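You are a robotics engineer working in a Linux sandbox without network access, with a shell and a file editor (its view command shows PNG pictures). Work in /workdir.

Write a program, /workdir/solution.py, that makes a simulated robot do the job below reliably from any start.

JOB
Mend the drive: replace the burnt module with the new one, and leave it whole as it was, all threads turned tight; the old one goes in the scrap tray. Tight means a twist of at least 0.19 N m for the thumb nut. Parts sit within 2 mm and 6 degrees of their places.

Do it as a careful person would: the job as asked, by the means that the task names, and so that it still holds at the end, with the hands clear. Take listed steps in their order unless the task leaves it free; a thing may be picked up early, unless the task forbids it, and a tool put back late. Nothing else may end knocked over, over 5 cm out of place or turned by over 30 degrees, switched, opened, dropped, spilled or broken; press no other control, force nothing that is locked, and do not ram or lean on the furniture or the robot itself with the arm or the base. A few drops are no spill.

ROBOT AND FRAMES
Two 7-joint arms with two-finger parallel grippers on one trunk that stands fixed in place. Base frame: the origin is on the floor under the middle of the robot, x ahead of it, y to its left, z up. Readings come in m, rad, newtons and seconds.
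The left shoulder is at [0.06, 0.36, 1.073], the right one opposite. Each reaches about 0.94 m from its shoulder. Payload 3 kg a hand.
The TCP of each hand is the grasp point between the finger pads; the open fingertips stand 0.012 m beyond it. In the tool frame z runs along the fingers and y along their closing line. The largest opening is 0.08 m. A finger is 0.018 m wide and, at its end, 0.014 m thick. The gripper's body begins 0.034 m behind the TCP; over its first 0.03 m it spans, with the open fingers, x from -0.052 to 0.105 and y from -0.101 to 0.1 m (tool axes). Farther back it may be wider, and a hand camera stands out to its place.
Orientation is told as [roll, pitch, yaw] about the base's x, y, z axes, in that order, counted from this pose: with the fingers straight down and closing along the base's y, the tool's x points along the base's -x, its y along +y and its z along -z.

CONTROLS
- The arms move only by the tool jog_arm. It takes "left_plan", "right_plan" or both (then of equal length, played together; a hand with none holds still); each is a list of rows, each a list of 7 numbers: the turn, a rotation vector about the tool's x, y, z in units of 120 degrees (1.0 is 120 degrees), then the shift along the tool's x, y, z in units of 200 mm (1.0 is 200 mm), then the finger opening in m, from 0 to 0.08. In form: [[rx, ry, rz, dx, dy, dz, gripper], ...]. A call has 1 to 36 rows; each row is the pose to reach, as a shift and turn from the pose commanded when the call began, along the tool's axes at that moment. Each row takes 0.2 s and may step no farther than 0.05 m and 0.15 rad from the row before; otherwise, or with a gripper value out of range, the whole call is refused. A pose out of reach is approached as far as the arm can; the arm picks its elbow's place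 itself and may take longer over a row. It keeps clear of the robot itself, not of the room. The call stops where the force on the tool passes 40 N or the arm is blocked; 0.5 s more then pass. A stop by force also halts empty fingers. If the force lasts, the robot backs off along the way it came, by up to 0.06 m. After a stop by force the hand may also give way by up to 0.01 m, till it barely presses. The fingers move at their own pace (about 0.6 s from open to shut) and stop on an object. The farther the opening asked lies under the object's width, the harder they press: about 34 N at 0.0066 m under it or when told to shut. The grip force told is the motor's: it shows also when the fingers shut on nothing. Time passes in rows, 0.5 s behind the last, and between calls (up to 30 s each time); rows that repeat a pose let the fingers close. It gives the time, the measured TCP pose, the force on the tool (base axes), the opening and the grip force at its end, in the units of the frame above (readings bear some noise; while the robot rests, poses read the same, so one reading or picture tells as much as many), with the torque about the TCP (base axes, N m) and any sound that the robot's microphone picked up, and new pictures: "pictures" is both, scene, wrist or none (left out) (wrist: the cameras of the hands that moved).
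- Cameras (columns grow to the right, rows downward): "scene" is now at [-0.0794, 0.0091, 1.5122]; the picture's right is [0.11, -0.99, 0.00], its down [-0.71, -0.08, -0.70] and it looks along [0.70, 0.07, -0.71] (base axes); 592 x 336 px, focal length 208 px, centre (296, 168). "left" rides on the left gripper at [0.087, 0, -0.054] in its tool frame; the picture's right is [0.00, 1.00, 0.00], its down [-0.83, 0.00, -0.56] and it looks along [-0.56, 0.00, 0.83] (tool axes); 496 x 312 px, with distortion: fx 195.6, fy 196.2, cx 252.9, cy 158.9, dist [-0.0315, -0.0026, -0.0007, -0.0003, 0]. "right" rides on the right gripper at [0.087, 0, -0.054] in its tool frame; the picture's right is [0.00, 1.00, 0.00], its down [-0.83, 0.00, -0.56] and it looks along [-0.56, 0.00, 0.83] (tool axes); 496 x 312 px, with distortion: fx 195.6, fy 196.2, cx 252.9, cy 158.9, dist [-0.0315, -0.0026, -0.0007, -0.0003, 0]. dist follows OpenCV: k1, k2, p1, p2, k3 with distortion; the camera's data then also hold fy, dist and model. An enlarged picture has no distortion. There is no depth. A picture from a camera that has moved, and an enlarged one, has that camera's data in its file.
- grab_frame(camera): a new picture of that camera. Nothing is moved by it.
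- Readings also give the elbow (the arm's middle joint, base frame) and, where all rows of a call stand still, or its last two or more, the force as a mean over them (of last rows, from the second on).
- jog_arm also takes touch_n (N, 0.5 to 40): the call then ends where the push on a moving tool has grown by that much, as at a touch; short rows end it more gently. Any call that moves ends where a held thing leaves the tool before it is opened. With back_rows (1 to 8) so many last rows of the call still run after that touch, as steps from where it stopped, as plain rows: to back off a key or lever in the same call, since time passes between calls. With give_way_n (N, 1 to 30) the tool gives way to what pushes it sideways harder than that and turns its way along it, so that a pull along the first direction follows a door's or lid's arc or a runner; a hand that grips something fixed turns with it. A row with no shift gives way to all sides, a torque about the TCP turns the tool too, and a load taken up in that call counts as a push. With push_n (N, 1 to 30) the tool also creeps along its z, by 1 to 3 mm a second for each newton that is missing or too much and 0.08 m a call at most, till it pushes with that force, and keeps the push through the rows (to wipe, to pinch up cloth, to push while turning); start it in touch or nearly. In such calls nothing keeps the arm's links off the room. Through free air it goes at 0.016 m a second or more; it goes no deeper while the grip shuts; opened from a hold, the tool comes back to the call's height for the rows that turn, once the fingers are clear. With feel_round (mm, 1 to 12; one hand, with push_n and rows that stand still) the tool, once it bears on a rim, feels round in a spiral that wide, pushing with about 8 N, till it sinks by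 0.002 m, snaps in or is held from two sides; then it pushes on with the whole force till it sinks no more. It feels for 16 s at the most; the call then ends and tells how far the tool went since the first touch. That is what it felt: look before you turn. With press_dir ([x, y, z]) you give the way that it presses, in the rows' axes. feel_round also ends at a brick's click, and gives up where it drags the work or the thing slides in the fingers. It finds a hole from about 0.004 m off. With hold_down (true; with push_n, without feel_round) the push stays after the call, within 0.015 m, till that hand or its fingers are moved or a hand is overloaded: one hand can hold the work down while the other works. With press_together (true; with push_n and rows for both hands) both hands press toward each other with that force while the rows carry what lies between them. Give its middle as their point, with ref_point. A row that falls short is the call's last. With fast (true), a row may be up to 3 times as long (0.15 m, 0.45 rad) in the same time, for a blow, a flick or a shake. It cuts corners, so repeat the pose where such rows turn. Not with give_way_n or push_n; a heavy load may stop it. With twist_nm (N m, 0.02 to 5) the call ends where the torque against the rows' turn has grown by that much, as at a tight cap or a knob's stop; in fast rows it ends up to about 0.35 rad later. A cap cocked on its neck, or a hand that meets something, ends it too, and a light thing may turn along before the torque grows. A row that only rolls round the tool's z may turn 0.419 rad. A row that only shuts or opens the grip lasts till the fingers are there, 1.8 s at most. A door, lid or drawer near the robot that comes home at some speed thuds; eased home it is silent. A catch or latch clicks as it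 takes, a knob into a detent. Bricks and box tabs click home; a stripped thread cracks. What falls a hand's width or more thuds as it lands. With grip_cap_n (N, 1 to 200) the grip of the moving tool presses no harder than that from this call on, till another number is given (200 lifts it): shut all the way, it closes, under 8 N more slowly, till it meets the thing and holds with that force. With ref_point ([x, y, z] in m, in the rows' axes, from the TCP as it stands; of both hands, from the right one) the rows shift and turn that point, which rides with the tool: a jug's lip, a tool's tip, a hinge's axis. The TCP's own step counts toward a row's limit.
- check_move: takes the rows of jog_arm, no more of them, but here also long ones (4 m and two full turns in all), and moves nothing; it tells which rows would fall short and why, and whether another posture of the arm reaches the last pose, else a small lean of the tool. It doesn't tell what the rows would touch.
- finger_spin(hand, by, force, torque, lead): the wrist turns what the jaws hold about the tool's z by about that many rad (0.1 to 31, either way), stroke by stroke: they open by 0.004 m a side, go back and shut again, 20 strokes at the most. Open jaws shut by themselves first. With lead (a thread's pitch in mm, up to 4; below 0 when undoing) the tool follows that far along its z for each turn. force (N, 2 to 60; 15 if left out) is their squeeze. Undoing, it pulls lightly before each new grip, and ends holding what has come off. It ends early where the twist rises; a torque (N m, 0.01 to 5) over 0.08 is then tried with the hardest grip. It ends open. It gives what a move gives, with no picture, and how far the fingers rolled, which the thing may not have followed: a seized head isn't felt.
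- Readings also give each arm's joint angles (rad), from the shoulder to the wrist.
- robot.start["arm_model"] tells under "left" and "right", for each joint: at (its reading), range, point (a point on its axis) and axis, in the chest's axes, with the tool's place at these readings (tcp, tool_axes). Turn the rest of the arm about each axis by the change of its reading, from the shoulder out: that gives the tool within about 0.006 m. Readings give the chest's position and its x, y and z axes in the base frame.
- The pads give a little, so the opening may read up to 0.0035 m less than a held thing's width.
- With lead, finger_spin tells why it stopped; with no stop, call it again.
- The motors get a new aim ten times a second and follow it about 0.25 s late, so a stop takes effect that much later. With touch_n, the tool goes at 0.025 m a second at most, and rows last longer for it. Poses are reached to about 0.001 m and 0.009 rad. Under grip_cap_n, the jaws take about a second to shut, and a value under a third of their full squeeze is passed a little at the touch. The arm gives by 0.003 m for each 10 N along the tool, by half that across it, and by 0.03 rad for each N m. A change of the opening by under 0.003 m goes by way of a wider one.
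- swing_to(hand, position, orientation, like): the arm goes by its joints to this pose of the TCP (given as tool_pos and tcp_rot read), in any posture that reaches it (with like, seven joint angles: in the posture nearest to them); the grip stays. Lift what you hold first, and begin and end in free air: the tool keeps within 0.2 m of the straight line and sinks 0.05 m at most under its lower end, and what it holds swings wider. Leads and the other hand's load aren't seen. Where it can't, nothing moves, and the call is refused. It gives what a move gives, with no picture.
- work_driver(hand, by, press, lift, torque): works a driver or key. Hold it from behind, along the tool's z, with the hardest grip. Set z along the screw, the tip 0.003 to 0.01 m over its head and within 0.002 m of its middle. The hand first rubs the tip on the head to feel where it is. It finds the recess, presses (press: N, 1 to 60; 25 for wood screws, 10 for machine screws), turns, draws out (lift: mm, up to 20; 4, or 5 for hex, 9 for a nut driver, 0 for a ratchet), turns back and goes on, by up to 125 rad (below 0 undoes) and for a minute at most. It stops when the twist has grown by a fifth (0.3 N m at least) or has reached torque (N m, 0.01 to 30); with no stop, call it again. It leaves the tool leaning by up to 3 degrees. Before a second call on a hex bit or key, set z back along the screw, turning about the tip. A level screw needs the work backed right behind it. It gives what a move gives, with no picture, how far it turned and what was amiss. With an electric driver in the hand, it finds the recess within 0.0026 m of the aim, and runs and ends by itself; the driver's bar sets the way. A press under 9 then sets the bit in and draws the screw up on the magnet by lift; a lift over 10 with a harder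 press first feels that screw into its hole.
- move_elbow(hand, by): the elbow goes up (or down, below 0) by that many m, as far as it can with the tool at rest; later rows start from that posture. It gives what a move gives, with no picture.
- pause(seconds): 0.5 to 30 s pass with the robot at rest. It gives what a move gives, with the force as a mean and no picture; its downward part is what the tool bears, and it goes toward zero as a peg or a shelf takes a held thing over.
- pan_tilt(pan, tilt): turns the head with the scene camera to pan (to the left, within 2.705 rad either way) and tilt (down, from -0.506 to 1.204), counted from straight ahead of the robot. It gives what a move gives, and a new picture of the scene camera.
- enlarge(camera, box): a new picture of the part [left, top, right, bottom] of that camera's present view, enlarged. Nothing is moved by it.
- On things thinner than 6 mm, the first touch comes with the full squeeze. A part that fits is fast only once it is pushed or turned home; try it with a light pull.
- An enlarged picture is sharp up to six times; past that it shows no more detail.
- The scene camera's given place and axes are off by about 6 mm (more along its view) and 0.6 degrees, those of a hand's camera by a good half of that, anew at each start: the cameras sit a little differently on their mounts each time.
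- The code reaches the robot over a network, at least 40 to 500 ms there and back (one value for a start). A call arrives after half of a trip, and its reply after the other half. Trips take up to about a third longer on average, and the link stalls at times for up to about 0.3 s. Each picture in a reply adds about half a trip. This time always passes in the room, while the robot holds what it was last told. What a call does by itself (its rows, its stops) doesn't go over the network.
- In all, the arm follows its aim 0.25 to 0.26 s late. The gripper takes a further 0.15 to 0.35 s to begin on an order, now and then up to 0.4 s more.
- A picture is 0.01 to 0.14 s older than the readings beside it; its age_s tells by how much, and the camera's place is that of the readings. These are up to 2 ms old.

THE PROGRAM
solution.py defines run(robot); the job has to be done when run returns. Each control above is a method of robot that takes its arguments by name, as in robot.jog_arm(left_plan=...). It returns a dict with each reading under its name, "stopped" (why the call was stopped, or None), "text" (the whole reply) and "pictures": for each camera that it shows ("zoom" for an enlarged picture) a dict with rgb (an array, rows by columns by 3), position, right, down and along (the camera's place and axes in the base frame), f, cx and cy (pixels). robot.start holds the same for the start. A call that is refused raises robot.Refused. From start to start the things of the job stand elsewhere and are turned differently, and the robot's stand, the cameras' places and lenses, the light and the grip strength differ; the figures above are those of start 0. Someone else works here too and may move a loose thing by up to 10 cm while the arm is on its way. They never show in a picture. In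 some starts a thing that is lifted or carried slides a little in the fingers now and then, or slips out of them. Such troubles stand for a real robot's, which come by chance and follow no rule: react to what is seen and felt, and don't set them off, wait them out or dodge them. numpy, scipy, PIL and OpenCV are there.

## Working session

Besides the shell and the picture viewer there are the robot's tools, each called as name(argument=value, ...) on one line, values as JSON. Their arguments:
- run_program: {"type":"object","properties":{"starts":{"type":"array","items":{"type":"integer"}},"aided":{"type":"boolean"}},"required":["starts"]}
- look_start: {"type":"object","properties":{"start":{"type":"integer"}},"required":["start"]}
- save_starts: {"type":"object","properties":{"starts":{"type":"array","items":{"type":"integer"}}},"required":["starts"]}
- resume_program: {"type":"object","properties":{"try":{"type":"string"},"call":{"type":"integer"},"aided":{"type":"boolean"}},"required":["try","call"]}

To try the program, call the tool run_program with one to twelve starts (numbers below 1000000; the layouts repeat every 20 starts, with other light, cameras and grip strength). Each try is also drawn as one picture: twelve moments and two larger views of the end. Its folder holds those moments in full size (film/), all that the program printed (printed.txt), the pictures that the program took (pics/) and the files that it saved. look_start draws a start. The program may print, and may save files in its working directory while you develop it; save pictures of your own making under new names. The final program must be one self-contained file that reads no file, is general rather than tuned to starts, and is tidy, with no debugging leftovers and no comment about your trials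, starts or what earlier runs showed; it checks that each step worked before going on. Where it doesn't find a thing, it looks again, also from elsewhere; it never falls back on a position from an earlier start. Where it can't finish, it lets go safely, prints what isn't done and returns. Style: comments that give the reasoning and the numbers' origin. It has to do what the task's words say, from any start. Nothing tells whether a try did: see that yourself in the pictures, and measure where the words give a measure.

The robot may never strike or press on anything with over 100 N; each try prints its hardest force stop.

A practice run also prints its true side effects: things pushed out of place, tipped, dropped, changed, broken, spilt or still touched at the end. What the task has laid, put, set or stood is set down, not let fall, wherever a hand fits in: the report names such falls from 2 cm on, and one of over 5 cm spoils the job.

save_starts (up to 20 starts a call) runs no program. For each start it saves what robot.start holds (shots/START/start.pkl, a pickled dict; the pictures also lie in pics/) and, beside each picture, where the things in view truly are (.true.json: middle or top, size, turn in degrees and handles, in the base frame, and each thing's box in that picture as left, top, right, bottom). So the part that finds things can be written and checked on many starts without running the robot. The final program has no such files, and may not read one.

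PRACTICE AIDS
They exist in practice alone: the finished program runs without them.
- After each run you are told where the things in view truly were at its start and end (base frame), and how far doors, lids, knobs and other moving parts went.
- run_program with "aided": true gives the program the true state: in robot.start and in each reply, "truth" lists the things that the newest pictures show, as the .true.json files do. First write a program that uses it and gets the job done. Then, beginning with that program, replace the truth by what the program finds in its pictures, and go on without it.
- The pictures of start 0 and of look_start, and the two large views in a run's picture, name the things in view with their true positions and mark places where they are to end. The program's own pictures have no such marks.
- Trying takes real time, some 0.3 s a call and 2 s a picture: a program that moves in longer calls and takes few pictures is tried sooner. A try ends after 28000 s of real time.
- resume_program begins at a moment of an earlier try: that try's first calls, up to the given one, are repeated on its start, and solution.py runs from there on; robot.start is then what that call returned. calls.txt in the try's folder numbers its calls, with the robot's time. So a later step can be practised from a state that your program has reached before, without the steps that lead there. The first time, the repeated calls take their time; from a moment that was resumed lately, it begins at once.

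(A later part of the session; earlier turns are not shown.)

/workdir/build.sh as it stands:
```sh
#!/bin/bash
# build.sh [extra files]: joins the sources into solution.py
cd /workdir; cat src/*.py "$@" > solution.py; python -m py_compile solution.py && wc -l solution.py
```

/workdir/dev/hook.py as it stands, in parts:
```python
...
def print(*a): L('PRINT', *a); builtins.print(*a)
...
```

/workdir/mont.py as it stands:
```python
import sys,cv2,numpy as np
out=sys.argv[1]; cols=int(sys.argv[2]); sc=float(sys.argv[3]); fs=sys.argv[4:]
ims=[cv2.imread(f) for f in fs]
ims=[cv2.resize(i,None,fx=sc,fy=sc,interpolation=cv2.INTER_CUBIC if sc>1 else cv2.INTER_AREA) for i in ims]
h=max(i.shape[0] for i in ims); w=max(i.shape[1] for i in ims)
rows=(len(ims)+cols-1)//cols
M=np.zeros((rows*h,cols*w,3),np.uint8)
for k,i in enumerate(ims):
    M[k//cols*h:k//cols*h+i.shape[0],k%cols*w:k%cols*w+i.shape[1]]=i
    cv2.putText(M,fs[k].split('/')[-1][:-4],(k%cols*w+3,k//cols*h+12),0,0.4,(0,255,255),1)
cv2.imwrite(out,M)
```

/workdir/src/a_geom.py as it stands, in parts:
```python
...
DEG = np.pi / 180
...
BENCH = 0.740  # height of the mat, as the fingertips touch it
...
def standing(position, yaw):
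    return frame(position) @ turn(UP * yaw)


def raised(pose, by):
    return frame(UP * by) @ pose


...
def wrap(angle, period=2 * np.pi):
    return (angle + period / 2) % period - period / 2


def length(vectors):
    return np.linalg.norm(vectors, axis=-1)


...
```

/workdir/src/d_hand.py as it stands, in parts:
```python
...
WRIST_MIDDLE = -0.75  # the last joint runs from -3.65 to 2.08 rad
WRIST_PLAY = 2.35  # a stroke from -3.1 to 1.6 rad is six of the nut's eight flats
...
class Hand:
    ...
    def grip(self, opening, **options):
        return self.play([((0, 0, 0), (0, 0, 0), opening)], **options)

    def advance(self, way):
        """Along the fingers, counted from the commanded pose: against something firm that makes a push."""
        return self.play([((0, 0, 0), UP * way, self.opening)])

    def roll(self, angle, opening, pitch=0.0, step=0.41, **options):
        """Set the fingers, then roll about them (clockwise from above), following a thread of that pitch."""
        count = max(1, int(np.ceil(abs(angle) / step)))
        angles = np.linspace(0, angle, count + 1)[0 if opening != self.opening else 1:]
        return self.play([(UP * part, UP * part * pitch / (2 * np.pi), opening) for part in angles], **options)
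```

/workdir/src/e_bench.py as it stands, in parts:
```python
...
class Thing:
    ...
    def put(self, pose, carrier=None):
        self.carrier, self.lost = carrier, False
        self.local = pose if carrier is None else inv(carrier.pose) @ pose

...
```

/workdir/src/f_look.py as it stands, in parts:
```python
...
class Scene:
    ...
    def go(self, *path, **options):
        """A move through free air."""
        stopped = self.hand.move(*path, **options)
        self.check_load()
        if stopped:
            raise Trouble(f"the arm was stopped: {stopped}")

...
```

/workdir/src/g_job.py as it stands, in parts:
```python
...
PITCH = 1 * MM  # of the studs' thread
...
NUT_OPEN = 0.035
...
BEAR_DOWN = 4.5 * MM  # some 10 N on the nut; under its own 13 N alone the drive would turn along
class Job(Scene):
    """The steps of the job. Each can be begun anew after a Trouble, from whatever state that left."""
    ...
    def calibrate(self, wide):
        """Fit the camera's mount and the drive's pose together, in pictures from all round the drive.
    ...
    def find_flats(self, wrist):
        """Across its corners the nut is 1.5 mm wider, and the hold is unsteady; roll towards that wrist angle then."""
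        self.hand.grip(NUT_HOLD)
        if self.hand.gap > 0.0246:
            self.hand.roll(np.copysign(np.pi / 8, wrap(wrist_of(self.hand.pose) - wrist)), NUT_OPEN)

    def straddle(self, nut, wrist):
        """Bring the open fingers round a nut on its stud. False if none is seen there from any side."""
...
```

View /workdir/v/m603.png

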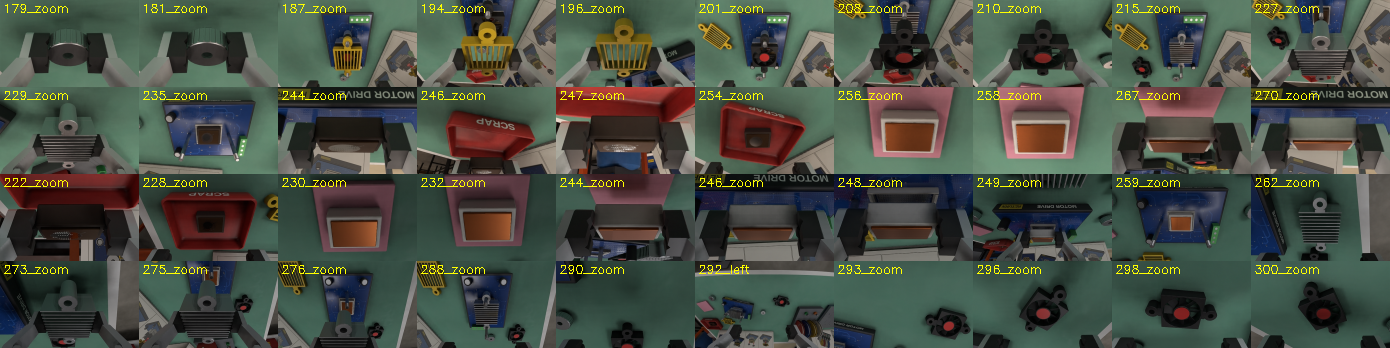

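run_program(starts=[612,613,614,615,616,617,618,619,620,621,622,623], aided=false)

```text
start 612: the program ran to its end; ended at 976 s after 511 calls; force stops 0; side effects: none; picture: runs/060_start612/film.png
truly, at the start (base frame, m): motor drive middle [0.743, 0.097, 0.787], turned -120.0 degrees; new module middle [0.44, -0.056, 0.755], turned -47.0 degrees; drive heat sink middle [0.743, 0.097, 0.786], turned -120.0 degrees; drive fan middle [0.743, 0.097, 0.805], turned -120.0 degrees; finger guard middle [0.743, 0.097, 0.818], turned -120.0 degrees; thumb nut middle [0.761, 0.128, 0.83], turned -120.0 degrees; thumb nut middle [0.725, 0.066, 0.83], turned -120.0 degrees; scrap tray top [0.53, -0.191, 0.744], turned -135.0 degrees; scrap tray middle [0.53, -0.191, 0.752], turned -135.0 degrees; motor drive leaflet middle [0.807, -0.182, 0.873], turned -134.0 degrees; spares plate middle [0.44, -0.056, 0.744], turned -137.0 degrees; placer nozzle middle [0.868, 0.3, 0.769], turned -135.0 degrees; mini reel middle [0.919, 0.214, 0.793], turned -135.0 degrees
truly, at the end (base frame, m): motor drive middle [0.74, 0.099, 0.787], turned -119.0 degrees; new module middle [0.74, 0.098, 0.767], turned -119.0 degrees; drive heat sink middle [0.74, 0.099, 0.786], turned -119.0 degrees; drive fan middle [0.74, 0.099, 0.805], turned -119.0 degrees; finger guard middle [0.74, 0.098, 0.818], turned -119.0 degrees; thumb nut middle [0.757, 0.13, 0.83], turned -6.0 degrees; thumb nut middle [0.722, 0.067, 0.83], turned -127.0 degrees; burnt module middle [0.531, -0.19, 0.751], turned -135.0 degrees; scrap tray top [0.53, -0.191, 0.744], turned -135.0 degrees; placer nozzle middle [0.868, 0.3, 0.769], turned -135.0 degrees; spares plate middle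 [0.44, -0.056, 0.744], turned -137.0 degrees; mini reel middle [0.919, 0.214, 0.793], turned -135.0 degrees
Trying again, as the second nut slipped out of the fingers.
The drive is mended, both nuts are tight and the burnt module lies in the scrap tray.

start 613: the program ran to its end; ended at 921 s after 465 calls; force stops 0; side effects: none; picture: runs/060_start613/film.png
truly, at the start (base frame, m): motor drive middle [0.637, 0.193, 0.787], turned -87.0 degrees; new module middle [0.416, -0.018, 0.755], turned -36.0 degrees; drive heat sink middle [0.637, 0.193, 0.786], turned -87.0 degrees; drive fan middle [0.637, 0.193, 0.805], turned -87.0 degrees; finger guard middle [0.637, 0.193, 0.818], turned -87.0 degrees; thumb nut middle [0.635, 0.229, 0.83], turned -87.0 degrees; thumb nut middle [0.639, 0.157, 0.83], turned -87.0 degrees; scrap tray top [0.53, -0.12, 0.744], turned -135.0 degrees; scrap tray middle [0.53, -0.12, 0.752], turned -135.0 degrees; spares plate middle [0.416, -0.018, 0.744], turned -126.0 degrees; motor drive leaflet middle [0.824, -0.078, 0.873], turned -136.0 degrees
truly, at the end (base frame, m): motor drive middle [0.63, 0.193, 0.787], turned -88.0 degrees; drive heat sink middle [0.63, 0.193, 0.786], turned -88.0 degrees; drive fan middle [0.63, 0.194, 0.805], turned -88.0 degrees; finger guard middle [0.63, 0.193, 0.818], turned -88.0 degrees; thumb nut middle [0.629, 0.229, 0.83], turned 139.0 degrees; thumb nut middle [0.632, 0.157, 0.83], turned -36.0 degrees; burnt module middle [0.531, -0.121, 0.751], turned 45.0 degrees; scrap tray top [0.53, -0.12, 0.744], turned -135.0 degrees; spares plate middle [0.416, -0.018, 0.744], turned -126.0 degrees
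The drive is mended, both nuts are tight and the burnt module lies in the scrap tray.

start 614: the program ran to its end; ended at 723 s after 437 calls; force stops 0; side effects: none; picture: runs/060_start614/film.png
truly, at the start (base frame, m): motor drive middle [0.765, 0.198, 0.787], turned -125.0 degrees; new module middle [0.481, 0.014, 0.755], turned -54.0 degrees; drive heat sink middle [0.765, 0.198, 0.786], turned -125.0 degrees; drive fan middle [0.765, 0.198, 0.805], turned -125.0 degrees; finger guard middle [0.765, 0.198, 0.818], turned -125.0 degrees; thumb nut middle [0.786, 0.227, 0.83], turned -125.0 degrees; thumb nut middle [0.745, 0.168, 0.83], turned -125.0 degrees; scrap tray top [0.677, -0.028, 0.744], turned -62.0 degrees; spares plate middle [0.481, 0.014, 0.744], turned -144.0 degrees; scrap tray middle [0.677, -0.028, 0.752], turned -62.0 degrees; motor drive leaflet middle [0.86, -0.12, 0.873], turned -136.0 degrees; placer nozzle middle [0.938, 0.371, 0.769], turned -135.0 degrees
truly, at the end (base frame, m): motor drive middle [0.767, 0.195, 0.787], turned -125.0 degrees; new module middle [0.767, 0.195, 0.767], turned -125.0 degrees; drive heat sink middle [0.767, 0.195, 0.786], turned -125.0 degrees; drive fan middle [0.767, 0.195, 0.805], turned -125.0 degrees; finger guard middle [0.767, 0.195, 0.818], turned -125.0 degrees; thumb nut middle [0.787, 0.224, 0.83], turned 93.0 degrees; thumb nut middle [0.746, 0.165, 0.83], turned -126.0 degrees; burnt module middle [0.683, -0.026, 0.751], turned -62.0 degrees; scrap tray top [0.677, -0.028, 0.744], turned -62.0 degrees; spares plate middle [0.481, 0.014, 0.744], turned -144.0 degrees; scrap tray middle [0.677, -0.028, 0.752], turned -62.0 degrees
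The drive is mended, both nuts are tight and the burnt module lies in the scrap tray.

start 615: the program ran to its end; ended at 771 s after 407 calls; force stops 0; side effects: none; picture: runs/060_start615/film.png
truly, at the start (base frame, m): motor drive middle [0.582, 0.004, 0.787], turned -146.0 degrees; new module middle [0.471, -0.131, 0.755], turned -39.0 degrees; drive heat sink middle [0.582, 0.004, 0.786], turned -146.0 degrees; drive fan middle [0.582, 0.004, 0.805], turned -146.0 degrees; finger guard middle [0.582, 0.004, 0.818], turned -146.0 degrees; thumb nut middle [0.612, 0.025, 0.83], turned -146.0 degrees; thumb nut middle [0.552, -0.016, 0.83], turned -146.0 degrees; scrap tray top [0.55, -0.208, 0.744], turned -111.0 degrees; scrap tray middle [0.55, -0.208, 0.752], turned -111.0 degrees; spares plate middle [0.471, -0.131, 0.744], turned -129.0 degrees; placer nozzle middle [0.903, 0.265, 0.769], turned -135.0 degrees
truly, at the end (base frame, m): motor drive middle [0.58, 0.006, 0.787], turned -144.0 degrees; new module middle [0.579, 0.006, 0.767], turned -145.0 degrees; drive heat sink middle [0.58, 0.006, 0.786], turned -145.0 degrees; drive fan middle [0.579, 0.006, 0.805], turned -145.0 degrees; finger guard middle [0.58, 0.006, 0.818], turned -145.0 degrees; thumb nut middle [0.609, 0.027, 0.83], turned 114.0 degrees; thumb nut middle [0.55, -0.015, 0.83], turned 90.0 degrees; burnt module middle [0.552, -0.208, 0.751], turned -111.0 degrees; scrap tray top [0.55, -0.208, 0.744], turned -111.0 degrees; spares plate middle [0.471, -0.131, 0.744], turned -129.0 degrees
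The drive is mended, both nuts are tight and the burnt module lies in the scrap tray.

start 616: the program ran to its end; ended at 782 s after 424 calls; force stops 0; side effects: none; picture: runs/060_start616/film.png
truly, at the start (base frame, m): motor drive middle [0.691, 0.11, 0.787], turned -145.0 degrees; new module middle [0.382, 0.084, 0.755], turned -56.0 degrees; drive heat sink middle [0.691, 0.109, 0.786], turned -145.0 degrees; drive fan middle [0.691, 0.109, 0.805], turned -145.0 degrees; finger guard middle [0.691, 0.11, 0.818], turned -145.0 degrees; thumb nut middle [0.72, 0.13, 0.83], turned -145.0 degrees; thumb nut middle [0.661, 0.089, 0.83], turned -145.0 degrees; scrap tray top [0.497, 0.192, 0.744], turned -52.0 degrees; scrap tray middle [0.497, 0.192, 0.752], turned -52.0 degrees; spares plate middle [0.382, 0.084, 0.744], turned -146.0 degrees; motor drive leaflet middle [0.798, -0.049, 0.873], turned -135.0 degrees
truly, at the end (base frame, m): motor drive middle [0.689, 0.112, 0.787], turned -145.0 degrees; new module middle [0.689, 0.112, 0.767], turned -145.0 degrees; drive heat sink middle [0.689, 0.112, 0.786], turned -145.0 degrees; drive fan middle [0.689, 0.111, 0.805], turned -145.0 degrees; finger guard middle [0.689, 0.111, 0.818], turned -145.0 degrees; thumb nut middle [0.719, 0.132, 0.83], turned 86.0 degrees; thumb nut middle [0.66, 0.091, 0.83], turned 140.0 degrees; burnt module middle [0.496, 0.188, 0.751], turned 143.0 degrees; scrap tray top [0.497, 0.192, 0.744], turned -52.0 degrees; scrap tray middle [0.497, 0.192, 0.752], turned -52.0 degrees; spares plate middle [0.382, 0.084, 0.744], turned -146.0 degrees; motor drive leaflet middle [0.798, -0.049, 0.873], turned -135.0 degrees
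The drive is mended, both nuts are tight and the burnt module lies in the scrap tray.

start 617: the program ran to its end; ended at 866 s after 472 calls; force stops 0; side effects: none; picture: runs/060_start617/film.png
truly, at the start (base frame, m): motor drive middle [0.681, 0.119, 0.787], turned -80.0 degrees; new module middle [0.448, -0.036, 0.755], turned -42.0 degrees; drive heat sink middle [0.681, 0.119, 0.786], turned -80.0 degrees; drive fan middle [0.681, 0.119, 0.805], turned -80.0 degrees; finger guard middle [0.681, 0.119, 0.818], turned -80.0 degrees; thumb nut middle [0.675, 0.154, 0.83], turned -80.0 degrees; thumb nut middle [0.687, 0.083, 0.83], turned -80.0 degrees; burnt module middle [0.681, 0.119, 0.767], turned -80.0 degrees; scrap tray top [0.636, -0.156, 0.744], turned -135.0 degrees; scrap tray middle [0.636, -0.156, 0.752], turned -135.0 degrees; spares plate middle [0.448, -0.036, 0.744], turned -132.0 degrees; motor drive leaflet middle [0.925, -0.021, 0.873], turned -118.0 degrees
truly, at the end (base frame, m): motor drive middle [0.676, 0.12, 0.787], turned -80.0 degrees; new module middle [0.676, 0.119, 0.767], turned -80.0 degrees; drive heat sink middle [0.676, 0.119, 0.786], turned -80.0 degrees; drive fan middle [0.676, 0.119, 0.805], turned -80.0 degrees; finger guard middle [0.676, 0.12, 0.818], turned -80.0 degrees; thumb nut middle [0.67, 0.155, 0.83], turned 135.0 degrees; thumb nut middle [0.683, 0.084, 0.83], turned -132.0 degrees; burnt module middle [0.638, -0.157, 0.751], turned -120.0 degrees; scrap tray top [0.636, -0.156, 0.744], turned -135.0 degrees; spares plate middle [0.448, -0.036, 0.744], turned -132.0 degrees
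The drive is mended, both nuts are tight and the burnt module lies in the scrap tray.

start 618: the program ran to its end; ended at 775 s after 461 calls; force stops 0; side effects: none; picture: runs/060_start618/film.png
truly, at the start (base frame, m): motor drive middle [0.681, 0.115, 0.787], turned -172.0 degrees; new module middle [0.545, 0.027, 0.755], turned -48.0 degrees; drive heat sink middle [0.681, 0.115, 0.786], turned -172.0 degrees; drive fan middle [0.681, 0.115, 0.805], turned -172.0 degrees; finger guard middle [0.681, 0.115, 0.818], turned -172.0 degrees; thumb nut middle [0.717, 0.12, 0.83], turned -172.0 degrees; thumb nut middle [0.645, 0.11, 0.83], turned -172.0 degrees; scrap tray top [0.53, -0.12, 0.744], turned -135.0 degrees; scrap tray middle [0.53, -0.12, 0.752], turned -135.0 degrees; motor drive leaflet middle [0.785, -0.111, 0.873], turned -136.0 degrees; placer nozzle middle [0.868, 0.371, 0.769], turned -135.0 degrees; mini reel middle [0.919, 0.285, 0.793], turned -135.0 degrees; spares plate middle [0.545, 0.027, 0.744], turned -138.0 degrees; mini reel middle [0.943, 0.309, 0.793], turned -135.0 degrees; placer nozzle middle [0.904, 0.408, 0.769], turned -135.0 degrees; reel stand middle [0.933, 0.343, 0.751], turned -135.0 degrees
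truly, at the end (base frame, m): motor drive middle [0.678, 0.116, 0.787], turned -172.0 degrees; new module middle [0.679, 0.116, 0.767], turned -173.0 degrees; drive heat sink middle [0.679, 0.116, 0.786], turned -173.0 degrees; drive fan middle [0.678, 0.116, 0.805], turned -173.0 degrees; finger guard middle [0.679, 0.116, 0.818], turned -173.0 degrees; thumb nut middle [0.714, 0.121, 0.83], turned 134.0 degrees; thumb nut middle [0.643, 0.111, 0.83], turned 143.0 degrees; burnt module middle [0.532, -0.118, 0.751], turned -142.0 degrees; scrap tray top [0.53, -0.12, 0.744], turned -135.0 degrees; spares plate middle [0.545, 0.027, 0.744], turned -138.0 degrees
The drive is mended, both nuts are tight and the burnt module lies in the scrap tray.

start 619: the program ran to its end; ended at 822 s after 431 calls; force stops 0; side effects: none; picture: runs/060_start619/film.png
truly, at the start (base frame, m): motor drive middle [0.774, 0.065, 0.787], turned -161.0 degrees; new module middle [0.467, -0.109, 0.755], turned -41.0 degrees; drive heat sink middle [0.774, 0.065, 0.786], turned -161.0 degrees; drive fan middle [0.774, 0.065, 0.805], turned -161.0 degrees; finger guard middle [0.774, 0.065, 0.818], turned -161.0 degrees; thumb nut middle [0.808, 0.077, 0.83], turned -161.0 degrees; thumb nut middle [0.74, 0.053, 0.83], turned -161.0 degrees; scrap tray top [0.701, -0.124, 0.744], turned 22.0 degrees; scrap tray middle [0.701, -0.124, 0.752], turned 22.0 degrees; spares plate middle [0.467, -0.109, 0.744], turned -131.0 degrees; motor drive leaflet middle [0.909, -0.206, 0.873], turned -132.0 degrees
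truly, at the end (base frame, m): motor drive middle [0.756, 0.074, 0.787], turned -160.0 degrees; new module middle [0.755, 0.073, 0.767], turned -161.0 degrees; drive heat sink middle [0.756, 0.074, 0.786], turned -161.0 degrees; drive fan middle [0.756, 0.074, 0.805], turned -161.0 degrees; finger guard middle [0.756, 0.073, 0.818], turned -160.0 degrees; thumb nut middle [0.79, 0.086, 0.83], turned 43.0 degrees; thumb nut middle [0.722, 0.061, 0.83], turned 95.0 degrees; burnt module middle [0.701, -0.123, 0.751], turned -160.0 degrees; scrap tray top [0.701, -0.124, 0.744], turned 22.0 degrees; spares plate middle [0.467, -0.109, 0.744], turned -131.0 degrees
Trying again, as the fingers didn't close on the burnt module.
The drive is mended, both nuts are tight and the burnt module lies in the scrap tray.

start 620: the program ran to its end; ended at 785 s after 466 calls; force stops 0; side effects: none; picture: runs/060_start620/film.png
truly, at the start (base frame, m): motor drive middle [0.812, 0.095, 0.787], turned -140.0 degrees; new module middle [0.564, -0.011, 0.755], turned -38.0 degrees; drive heat sink middle [0.812, 0.095, 0.786], turned -140.0 degrees; drive fan middle [0.812, 0.095, 0.805], turned -140.0 degrees; finger guard middle [0.812, 0.095, 0.818], turned -140.0 degrees; thumb nut middle [0.84, 0.118, 0.83], turned -140.0 degrees; thumb nut middle [0.785, 0.071, 0.83], turned -140.0 degrees; scrap tray top [0.672, -0.049, 0.744], turned -135.0 degrees; spares plate middle [0.564, -0.011, 0.744], turned -128.0 degrees; scrap tray middle [0.672, -0.049, 0.752], turned -135.0 degrees
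truly, at the end (base frame, m): motor drive middle [0.789, 0.102, 0.787], turned -139.0 degrees; new module middle [0.789, 0.102, 0.767], turned -139.0 degrees; drive heat sink middle [0.79, 0.102, 0.786], turned -139.0 degrees; drive fan middle [0.79, 0.102, 0.805], turned -139.0 degrees; finger guard middle [0.79, 0.102, 0.818], turned -139.0 degrees; thumb nut middle [0.816, 0.126, 0.83], turned 94.0 degrees; thumb nut middle [0.762, 0.078, 0.83], turned 145.0 degrees; burnt module middle [0.673, -0.048, 0.751], turned -135.0 degrees; scrap tray top [0.672, -0.049, 0.744], turned -135.0 degrees; spares plate middle [0.564, -0.011, 0.744], turned -128.0 degrees; scrap tray middle [0.672, -0.049, 0.752], turned -135.0 degrees
The drive is mended, both nuts are tight and the burnt module lies in the scrap tray.

start 621: the program ran to its end; ended at 697 s after 404 calls; force stops 0; side effects: none; picture: runs/060_start621/film.png
truly, at the start (base frame, m): motor drive middle [0.649, 0.241, 0.787], turned -163.0 degrees; new module middle [0.38, 0.078, 0.755], turned -38.0 degrees; drive heat sink middle [0.649, 0.24, 0.786], turned -163.0 degrees; drive fan middle [0.649, 0.24, 0.805], turned -163.0 degrees; finger guard middle [0.649, 0.241, 0.818], turned -163.0 degrees; thumb nut middle [0.683, 0.251, 0.83], turned -163.0 degrees; thumb nut middle [0.615, 0.23, 0.83], turned -163.0 degrees; scrap tray top [0.617, 0.023, 0.744], turned -25.0 degrees; motor drive leaflet middle [0.798, -0.049, 0.873], turned -135.0 degrees; scrap tray middle [0.617, 0.023, 0.752], turned -25.0 degrees; spares plate middle [0.38, 0.078, 0.744], turned -128.0 degrees; placer nozzle middle [0.868, 0.442, 0.769], turned -135.0 degrees
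truly, at the end (base frame, m): motor drive middle [0.645, 0.242, 0.787], turned -164.0 degrees; new module middle [0.645, 0.242, 0.767], turned -164.0 degrees; drive heat sink middle [0.645, 0.242, 0.786], turned -164.0 degrees; drive fan middle [0.645, 0.242, 0.805], turned -164.0 degrees; finger guard middle [0.645, 0.242, 0.818], turned -164.0 degrees; thumb nut middle [0.68, 0.252, 0.83], turned 49.0 degrees; thumb nut middle [0.61, 0.232, 0.83], turned 62.0 degrees; burnt module middle [0.618, 0.024, 0.751], turned 155.0 degrees; scrap tray top [0.617, 0.023, 0.744], turned -25.0 degrees; spares plate middle [0.38, 0.078, 0.744], turned -128.0 degrees; scrap tray middle [0.617, 0.023, 0.752], turned -25.0 degrees
The drive is mended, both nuts are tight and the burnt module lies in the scrap tray.

start 622: the program ran to its end; ended at 873 s after 492 calls; force stops 0; side effects: none; picture: runs/060_start622/film.png
truly, at the start (base frame, m): motor drive middle [0.66, 0.193, 0.787], turned -119.0 degrees; new module middle [0.415, 0.03, 0.755], turned -27.0 degrees; drive heat sink middle [0.66, 0.193, 0.786], turned -119.0 degrees; drive fan middle [0.66, 0.193, 0.805], turned -119.0 degrees; finger guard middle [0.66, 0.193, 0.818], turned -119.0 degrees; thumb nut middle [0.677, 0.225, 0.83], turned -119.0 degrees; thumb nut middle [0.643, 0.162, 0.83], turned -119.0 degrees; scrap tray top [0.53, -0.05, 0.744], turned -135.0 degrees; motor drive leaflet middle [0.814, -0.012, 0.873], turned -136.0 degrees; scrap tray middle [0.53, -0.05, 0.752], turned -135.0 degrees; spares plate middle [0.415, 0.03, 0.744], turned -117.0 degrees
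truly, at the end (base frame, m): motor drive middle [0.657, 0.196, 0.787], turned -118.0 degrees; new module middle [0.657, 0.195, 0.767], turned -118.0 degrees; drive heat sink middle [0.657, 0.196, 0.786], turned -118.0 degrees; drive fan middle [0.657, 0.195, 0.805], turned -118.0 degrees; finger guard middle [0.657, 0.196, 0.818], turned -118.0 degrees; thumb nut middle [0.674, 0.227, 0.83], turned 88.0 degrees; thumb nut middle [0.64, 0.164, 0.83], turned -78.0 degrees; burnt module middle [0.532, -0.052, 0.751], turned -136.0 degrees; scrap tray top [0.53, -0.05, 0.744], turned -135.0 degrees; spares plate middle [0.415, 0.03, 0.744], turned -117.0 degrees; scrap tray middle [0.53, -0.05, 0.752], turned -135.0 degrees
Trying again, as the heat sink has slid in the fingers.
Trying again, as the first nut slipped out of the fingers.
The drive is mended, both nuts are tight and the burnt module lies in the scrap tray.

start 623: the program ran to its end; ended at 803 s after 425 calls; force stops 0; side effects: none; picture: runs/060_start623/film.png
truly, at the start (base frame, m): motor drive middle [0.768, 0.138, 0.787], turned -129.0 degrees; new module middle [0.445, 0.008, 0.755], turned -60.0 degrees; drive heat sink middle [0.768, 0.138, 0.786], turned -129.0 degrees; drive fan middle [0.768, 0.138, 0.805], turned -129.0 degrees; finger guard middle [0.768, 0.138, 0.818], turned -129.0 degrees; thumb nut middle [0.791, 0.166, 0.83], turned -129.0 degrees; thumb nut middle [0.746, 0.11, 0.83], turned -129.0 degrees; scrap tray top [0.558, -0.093, 0.744], turned 166.0 degrees; motor drive leaflet middle [0.798, -0.119, 0.873], turned -135.0 degrees; scrap tray middle [0.558, -0.093, 0.752], turned 166.0 degrees; spares plate middle [0.445, 0.008, 0.744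], turned -150.0 degrees
truly, at the end (base frame, m): motor drive middle [0.767, 0.139, 0.787], turned -128.0 degrees; new module middle [0.767, 0.14, 0.767], turned -128.0 degrees; drive heat sink middle [0.767, 0.139, 0.786], turned -129.0 degrees; drive fan middle [0.767, 0.139, 0.805], turned -129.0 degrees; finger guard middle [0.767, 0.139, 0.818], turned -129.0 degrees; thumb nut middle [0.79, 0.168, 0.83], turned 94.0 degrees; thumb nut middle [0.745, 0.111, 0.83], turned 92.0 degrees; burnt module middle [0.557, -0.094, 0.751], turned 165.0 degrees; scrap tray top [0.558, -0.093, 0.744], turned 166.0 degrees; spares plate middle [0.445, 0.008, 0.744], turned -150.0 degrees; placer nozzle middle [0.868, 0.371, 0.769], turned -135.0 degrees; mini reel middle [0.919, 0.285, 0.793], turned -135.0 degrees
The drive is mended, both nuts are tight and the burnt module lies in the scrap tray.
```

```bash
cd /workdir; cmp solution.py old/final_c15a.py && cmp solution.py runs/060_start623/solution.py && echo same; python mont.py v/end060.png 4 0.7 $(for s in 612 613 614 615 616 617 618 619 620 621 622 623; do ls runs/060_start$s/pics/*.png | tail -1; done); python mont.py v/m613.png 8 0.36 $(ls runs/059_start603/pics/*.png | sed -n 53,60p) $(ls runs/060_start613/pics/*.png | sed -n 32,47p) $(ls runs/060_start619/pics/*.png | sed -n 26,41p); ls -t dev | head -30; cat dev/hook.py | head -70
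```

```text
same
state506.pkl
inject3.py
x_drag2.py
hook.py
x_drag.py
t64.py
t63.py
t62.py
t61.py
t60.py
t46.py
t50.py
t49.py
t47.py
t48.py
t45.py
t44.py
t43.py
t42.py
t41.py
inject2.py
t40.py
t39.py
x2.py
t38.py
t37.py
t36.py
x1.py
t35.py
t34.py


# ================================================================ DEV HOOK
import builtins, time as _time, pickle as _pickle, traceback as _tb
_log = open('log.txt', 'w'); _S = dict(t=0.0, n=0, truth={}, depth=0, pic=0); _cases = open('cases.pkl', 'wb')
def L(*a): builtins.print('%6.1f #%d' % (_S['t'], _S['n']), '  ' * _S['depth'] + ' '.join(str(x) for x in a), file=_log, flush=True)
def print(*a): L('PRINT', *a); builtins.print(*a)
def _p(pose): return '(%.1f %.1f %.1f y%.1f t%.1f)' % (*(pose[:3, 3] * 1e3), yaw_of(pose) / DEG, tilt_of(pose) / DEG)
_NAMES = {'drive': 'motor drive', 'heat sink': 'drive heat sink', 'fan': 'drive fan', 'first nut': 'thumb nut', 'second nut': 'thumb nut'}
def _truth(thing, pose):
    T = _S['truth'].get(_NAMES.get(thing.name, thing.name))
    mid = carry(pose, UP * (0.047 if thing.name == 'drive' else thing.size[2] / 2))
    return mid, (min(T, key=lambda t: length(mid - t['centre'])) if T else None)
def _err(thing, pose):
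    mid, t = _truth(thing, pose)
    if not t: return ''
    return 'ERR %s y%.1f tilt %s' % (np.round((mid - t['centre']) * 1e3, 1), wrap(yaw_of(pose) - t['yaw'] * DEG, 2 * np.pi / (thing.symmetry or 8)) / DEG, t['tilt'])
class _Robot:
    def __init__(s, robot): s._r = robot; s.start = robot.start; s.Refused = robot.Refused
    def __getattr__(s, name):
        def call(**kw):
            r = getattr(s._r, name)(**kw); _S['n'] += 1; _S['t'] = r.get('time_s', _S['t']); _S['last'] = r
            if r.get('truth') and r.get('pictures'):
                T = r['truth']; T = T['things'] if isinstance(T, dict) else T; _S['truth'] = {}
                for t in T:
                    if 'centre' in t: _S['truth'].setdefault(t['name'], []).append(t)
            if name == 'move_elbow': L('ELBOW', r['left_joint angles'])
            if name == 'jog_arm' and 'left_plan' in kw:
                q = kw['left_plan']; snd = [l for l in r['text'].split('\n') if 'sound' in l or 'hear' in l]
                L('jog n%d' % len(q), 'rz%.2f' % (q[-1][2] * 120 * DEG), 'd', np.round(np.array(q[-1][3:6]) * 200, 1), 'g%.1f' % (q[-1][6] * 1e3), {k: np.round(v, 4).tolist() for k, v in kw.items() if k != 'left_plan'} or '',
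                  '->', np.round(np.array(r['left_tool_pos']) * 1e3, 1), 'j7 %.2f' % r['left_joint angles'][6], 'gap %.1f' % (r['left_finger_gap'] * 1e3), 'F', r['left_ft_force'], 'Tz', r['left_torque'][2], ('STOP ' + r['stopped'][:70]) if r['stopped'] else '', snd or '')
            return r
        return call
def _draw(views, bodies, name):
    ims = []
    for view in views:
        k = 1.5 if len(views) == 1 else 1
        im = cv2.resize(np.uint8(np.clip(view.rgb * 255, 0, 255))[:, :, ::-1], None, fx=k, fy=k, interpolation=cv2.INTER_CUBIC)
        P, T, _ = view.edges(bodies)
        if len(P) > 2:
            o, f = view.nearest_edges(P, view.normals(P, T), 0.3 * MM)
            for (u, v), w in zip((view.project(P) + 0.5) * k - 0.5, f):
                cv2.circle(im, (int(u * 16), int(v * 16)), 12, (0, 255, 0) if w > 0.4 else (255, 0, 255), -1, cv2.LINE_AA, 4)
        ims.append(cv2.resize(im, ims[0].shape[1::-1]) if ims else im)
    cv2.imwrite(name + '.jpg', np.hstack(ims), [cv2.IMWRITE_JPEG_QUALITY, 88])
def _wrap(cls, name):
    f = getattr(cls, name)
    def g(self, *a, **k):
        L('>', name, *[x.name for x in a if isinstance(x, Thing)]); _S['depth'] += 1; t = _time.process_time()
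        try: r = f(self, *a, **k)
        except Trouble as e:
            if not getattr(e, 'told', 0): L('!! TROUBLE', e)
            e.told = 1; raise
        finally: _S['depth'] -= 1
        if name in ('spot', 'nut_height', 'straddle', 'confirm'): L('<', name, r, *[_p(x.pose) + ' ' + _err(x, x.pose) for x in a if isinstance(x, Thing)])
        if name == 'loose_grip' and r:
            P = a[0].pose @ r[0]; L('< loose', _p(P), 'lean %.0f' % (np.arcsin(-P[2, 0]) / DEG), 'w %.1f' % (r[1] * 1e3), 'rest %.2f' % a[0].rest(r[0])[0], 'cpu %.1f' % (_time.process_time() - t))
        if name == 'inspect_load':
            d = min((inv(g) @ inv(self.held.local) for g in self.held.grips), key=lambda d: length(rotvec_of(d)))
            L('< held', r, self.held.name, 'tool off grip', np.round(d[:3, 3] * 1e3, 1), np.round(rotvec_of(d) / DEG, 1), _err(self.held, self.held.pose))
        if name in ('screw_on', 'start_nut'): L('< turns', round(self.turns[a[0]], 3))
        if name == 'calibrate': L('< mount', np.round(self.mount[:3, 3] * 1e3, 1), np.round(rotvec_of(self.mount) / DEG, 2), _p(self.drive.pose), _err(self.drive, self.drive.pose))
        if name in ('get_bearings', 'set_aside', 'unscrew', 'scrap', 'fit', 'screw_on'):
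            _pickle.dump(_state(self), open('state_%d.pkl' % _S['n'], 'wb'))
        return r
    setattr(cls, name, g)
def _things(job): return [job.drive, job.tray, job.plate, *job.parts]
def _poses(job):
    things = _things(job); who = lambda c: None if c is None else 'hand' if c is job.hand else things.index(c)
    return [(who(t.carrier), t.local, t.lost) for t in things]
```

View /workdir/v/end060.png

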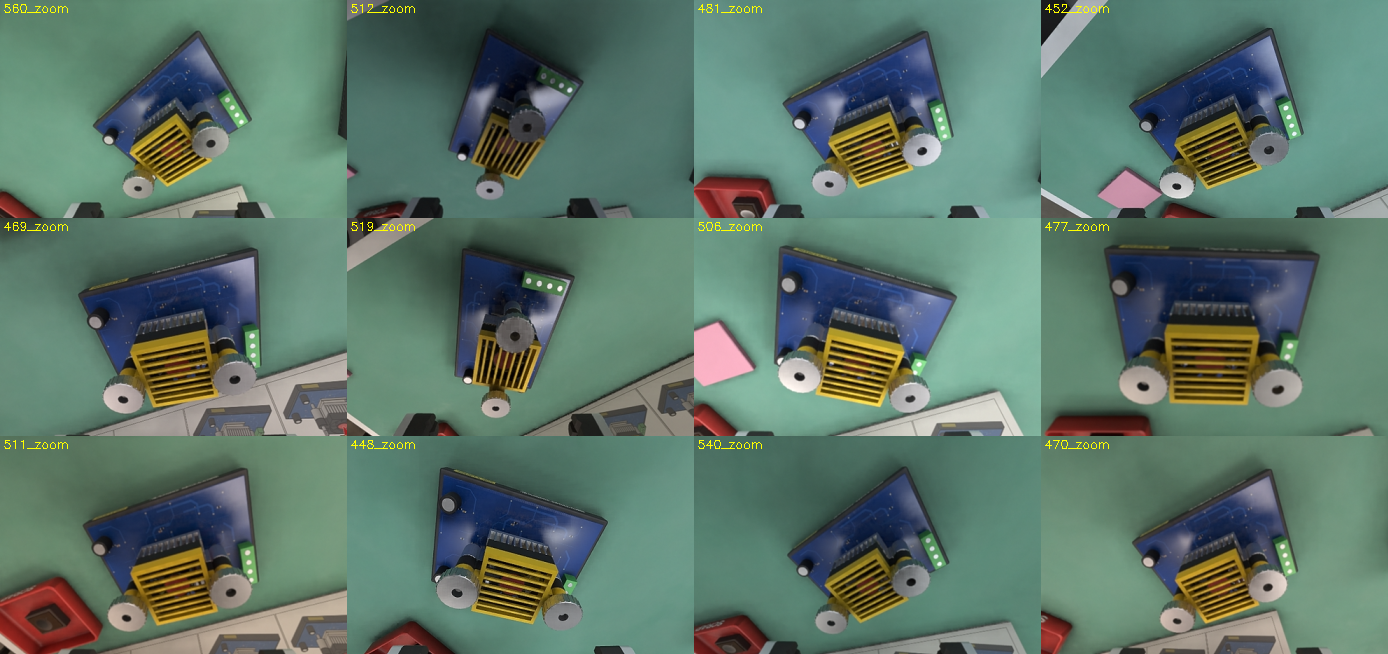

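View /workdir/v/m613.png

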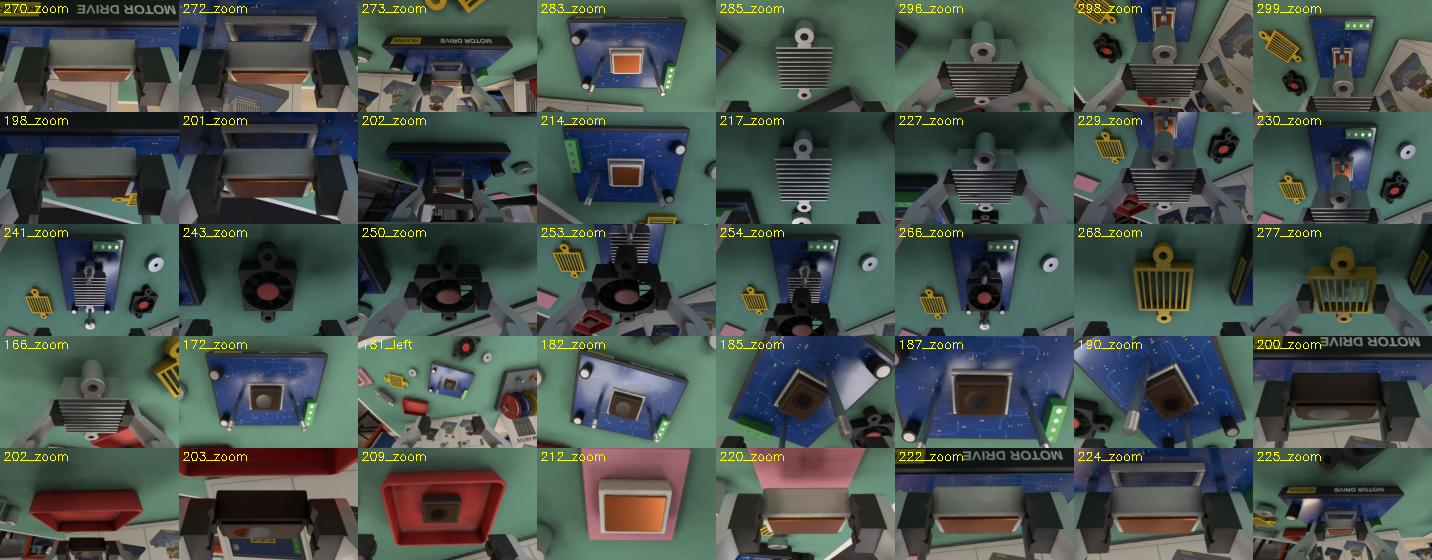

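```bash
cd /workdir; cat > dev/x_probe.py <<'E'


def run(robot):
    first = robot.grab_frame(camera='left')
    class R:
        start = {**robot.start, **first}; Refused = robot.Refused
        def __getattr__(s, n): return getattr(robot, n)
    def things(reply):
        T = reply['truth']; return T['things'] if isinstance(T, dict) else T
    job = Job(R())
    T = things(first) + things(robot.grab_frame(camera='scene'))
    d = next(t for t in T if t['name'] == 'motor drive')
    job.drive.put(standing((*d['centre'][:2], BENCH), d['yaw'] * DEG))
    job.new.carrier, job.new.local = job.drive, job.new.seat
    job.burnt.carrier, job.burnt.local = None, None
    job.calibrate([])
    for nut in job.nuts:
        assert job.straddle(nut, WRIST_MIDDLE + WRIST_PLAY)
        def angle():
            T = things(robot.grab_frame(camera='left')) + things(robot.grab_frame(camera='scene'))
            n = min((t for t in T if t['name'] == 'thumb nut'), key=lambda t: length(nut.middle - t['centre']))
            d = next(t for t in T if t['name'] == 'motor drive')
            return round(float(wrap((n['yaw'] - d['yaw']) * DEG) / DEG), 1), round(float(length(nut.middle - n['centre']) * 1e3), 1)
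        print(nut.name, 'before', angle(), 'free twist', job.hand.twist)
        job.find_flats(WRIST_MIDDLE); job.hand.grip(0.0); job.hand.advance(BEAR_DOWN)
        out = [(job.hand.twist, angle()[0])]
        for _ in range(12):
            job.hand.roll(0.04, 0.0, PITCH); out.append((job.hand.twist, angle()[0]))
            if len(out) > 3 and min(o[0] for o in out[-2:]) > 0.45: break
        print('  (twist, true angle to drive):', out)
        job.hand.advance(-BEAR_DOWN); job.hand.grip(NUT_OPEN); job.go(raised(job.hand.pose, 0.03), step=0.01)
E
./build.sh dev/x_probe.py; tail -2 runs/060_start623/calls.txt; tail -2 runs/060_start622/calls.txt
```

```text
2004 solution.py
424 798.1 s enlarge
425 802.5 s jog_arm
491 868.6 s enlarge
492 872.7 s jog_arm
```

resume_program(try="060_start623", call=425, aided=true)

```text
start 623: the program ran to its end; ended at 876 s after 67 calls; force stops 0; side effects: none; picture: runs/061_start623/film.png
truly, at the start (base frame, m): motor drive middle [0.768, 0.138, 0.787], turned -129.0 degrees; new module middle [0.445, 0.008, 0.755], turned -60.0 degrees; drive heat sink middle [0.768, 0.138, 0.786], turned -129.0 degrees; drive fan middle [0.768, 0.138, 0.805], turned -129.0 degrees; finger guard middle [0.768, 0.138, 0.818], turned -129.0 degrees; thumb nut middle [0.791, 0.166, 0.83], turned -129.0 degrees; thumb nut middle [0.746, 0.11, 0.83], turned -129.0 degrees; scrap tray top [0.558, -0.093, 0.744], turned 166.0 degrees; motor drive leaflet middle [0.798, -0.119, 0.873], turned -135.0 degrees; scrap tray middle [0.558, -0.093, 0.752], turned 166.0 degrees; spares plate middle [0.445, 0.008, 0.744], turned -150.0 degrees
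truly, at the end (base frame, m): motor drive middle [0.767, 0.14, 0.787], turned -128.0 degrees; drive heat sink middle [0.767, 0.14, 0.786], turned -128.0 degrees; drive fan middle [0.767, 0.139, 0.805], turned -128.0 degrees; finger guard middle [0.767, 0.14, 0.818], turned -129.0 degrees; thumb nut middle [0.789, 0.168, 0.83], turned 92.0 degrees; thumb nut middle [0.744, 0.111, 0.83], turned 91.0 degrees; burnt module middle [0.557, -0.094, 0.751], turned 165.0 degrees; scrap tray top [0.558, -0.093, 0.744], turned 166.0 degrees; mini reel middle [0.919, 0.285, 0.793], turned -135.0 degrees; mini reel middle [0.943, 0.309, 0.793], turned -135.0 degrees; placer nozzle middle [0.868, 0.371, 0.769], turned -135.0 degrees; mini reel middle [0.967, 0.333, 0.793], turned -135.0 degrees; reel stand middle [0.933, 0.343, 0.751], turned -135.0 degrees; placer nozzle middle [0.904, 0.408, 0.769], turned -135.0 degrees; motor drive leaflet middle [0.798, -0.119, 0.873], turned -135.0 degrees; mini reel middle [0.991, 0.357, 0.793], turned -135.0 degrees
first nut before (-140.0, 0.8) free twist 0.04
  (twist, true angle to drive): [(-0.26, -139.0), (0.03, -139.0), (0.35, -139.0), (0.53, -140.0), (0.55, -141.0)]
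second nut before (-138.0, 1.3) free twist 0.01
  (twist, true angle to drive): [(-0.21, -138.0), (0.27, -138.0), (0.45, -138.0), (0.57, -139.0), (0.53, -139.0)]
```

```bash
cd /workdir; ./build.sh; cmp solution.py runs/060_start623/solution.py && cmp solution.py runs/059_start600/solution.py && echo "identical to the tested version"; grep -c "^def run" solution.py; grep -nE "\bopen\(|truth|pickle|imwrite|builtins" solution.py; grep -l "slipped out" runs/059_*/printed.txt runs/060_*/printed.txt | wc -l; grep -h "Trying again" runs/059_*/printed.txt runs/060_*/printed.txt | sort | uniq -c; grep -l "The drive is mended" runs/059_*/printed.txt runs/060_*/printed.txt | wc -l
```

```text
1973 solution.py
identical to the tested version
1
7
      1 Trying again, as the fingers didn't close on the burnt module.
      3 Trying again, as the first nut slipped out of the fingers.
      1 Trying again, as the heat sink has slid in the fingers.
      1 Trying again, as the new module slipped out of the fingers.
      1 Trying again, as the second nut has dropped onto its stud.
      4 Trying again, as the second nut slipped out of the fingers.
24
```

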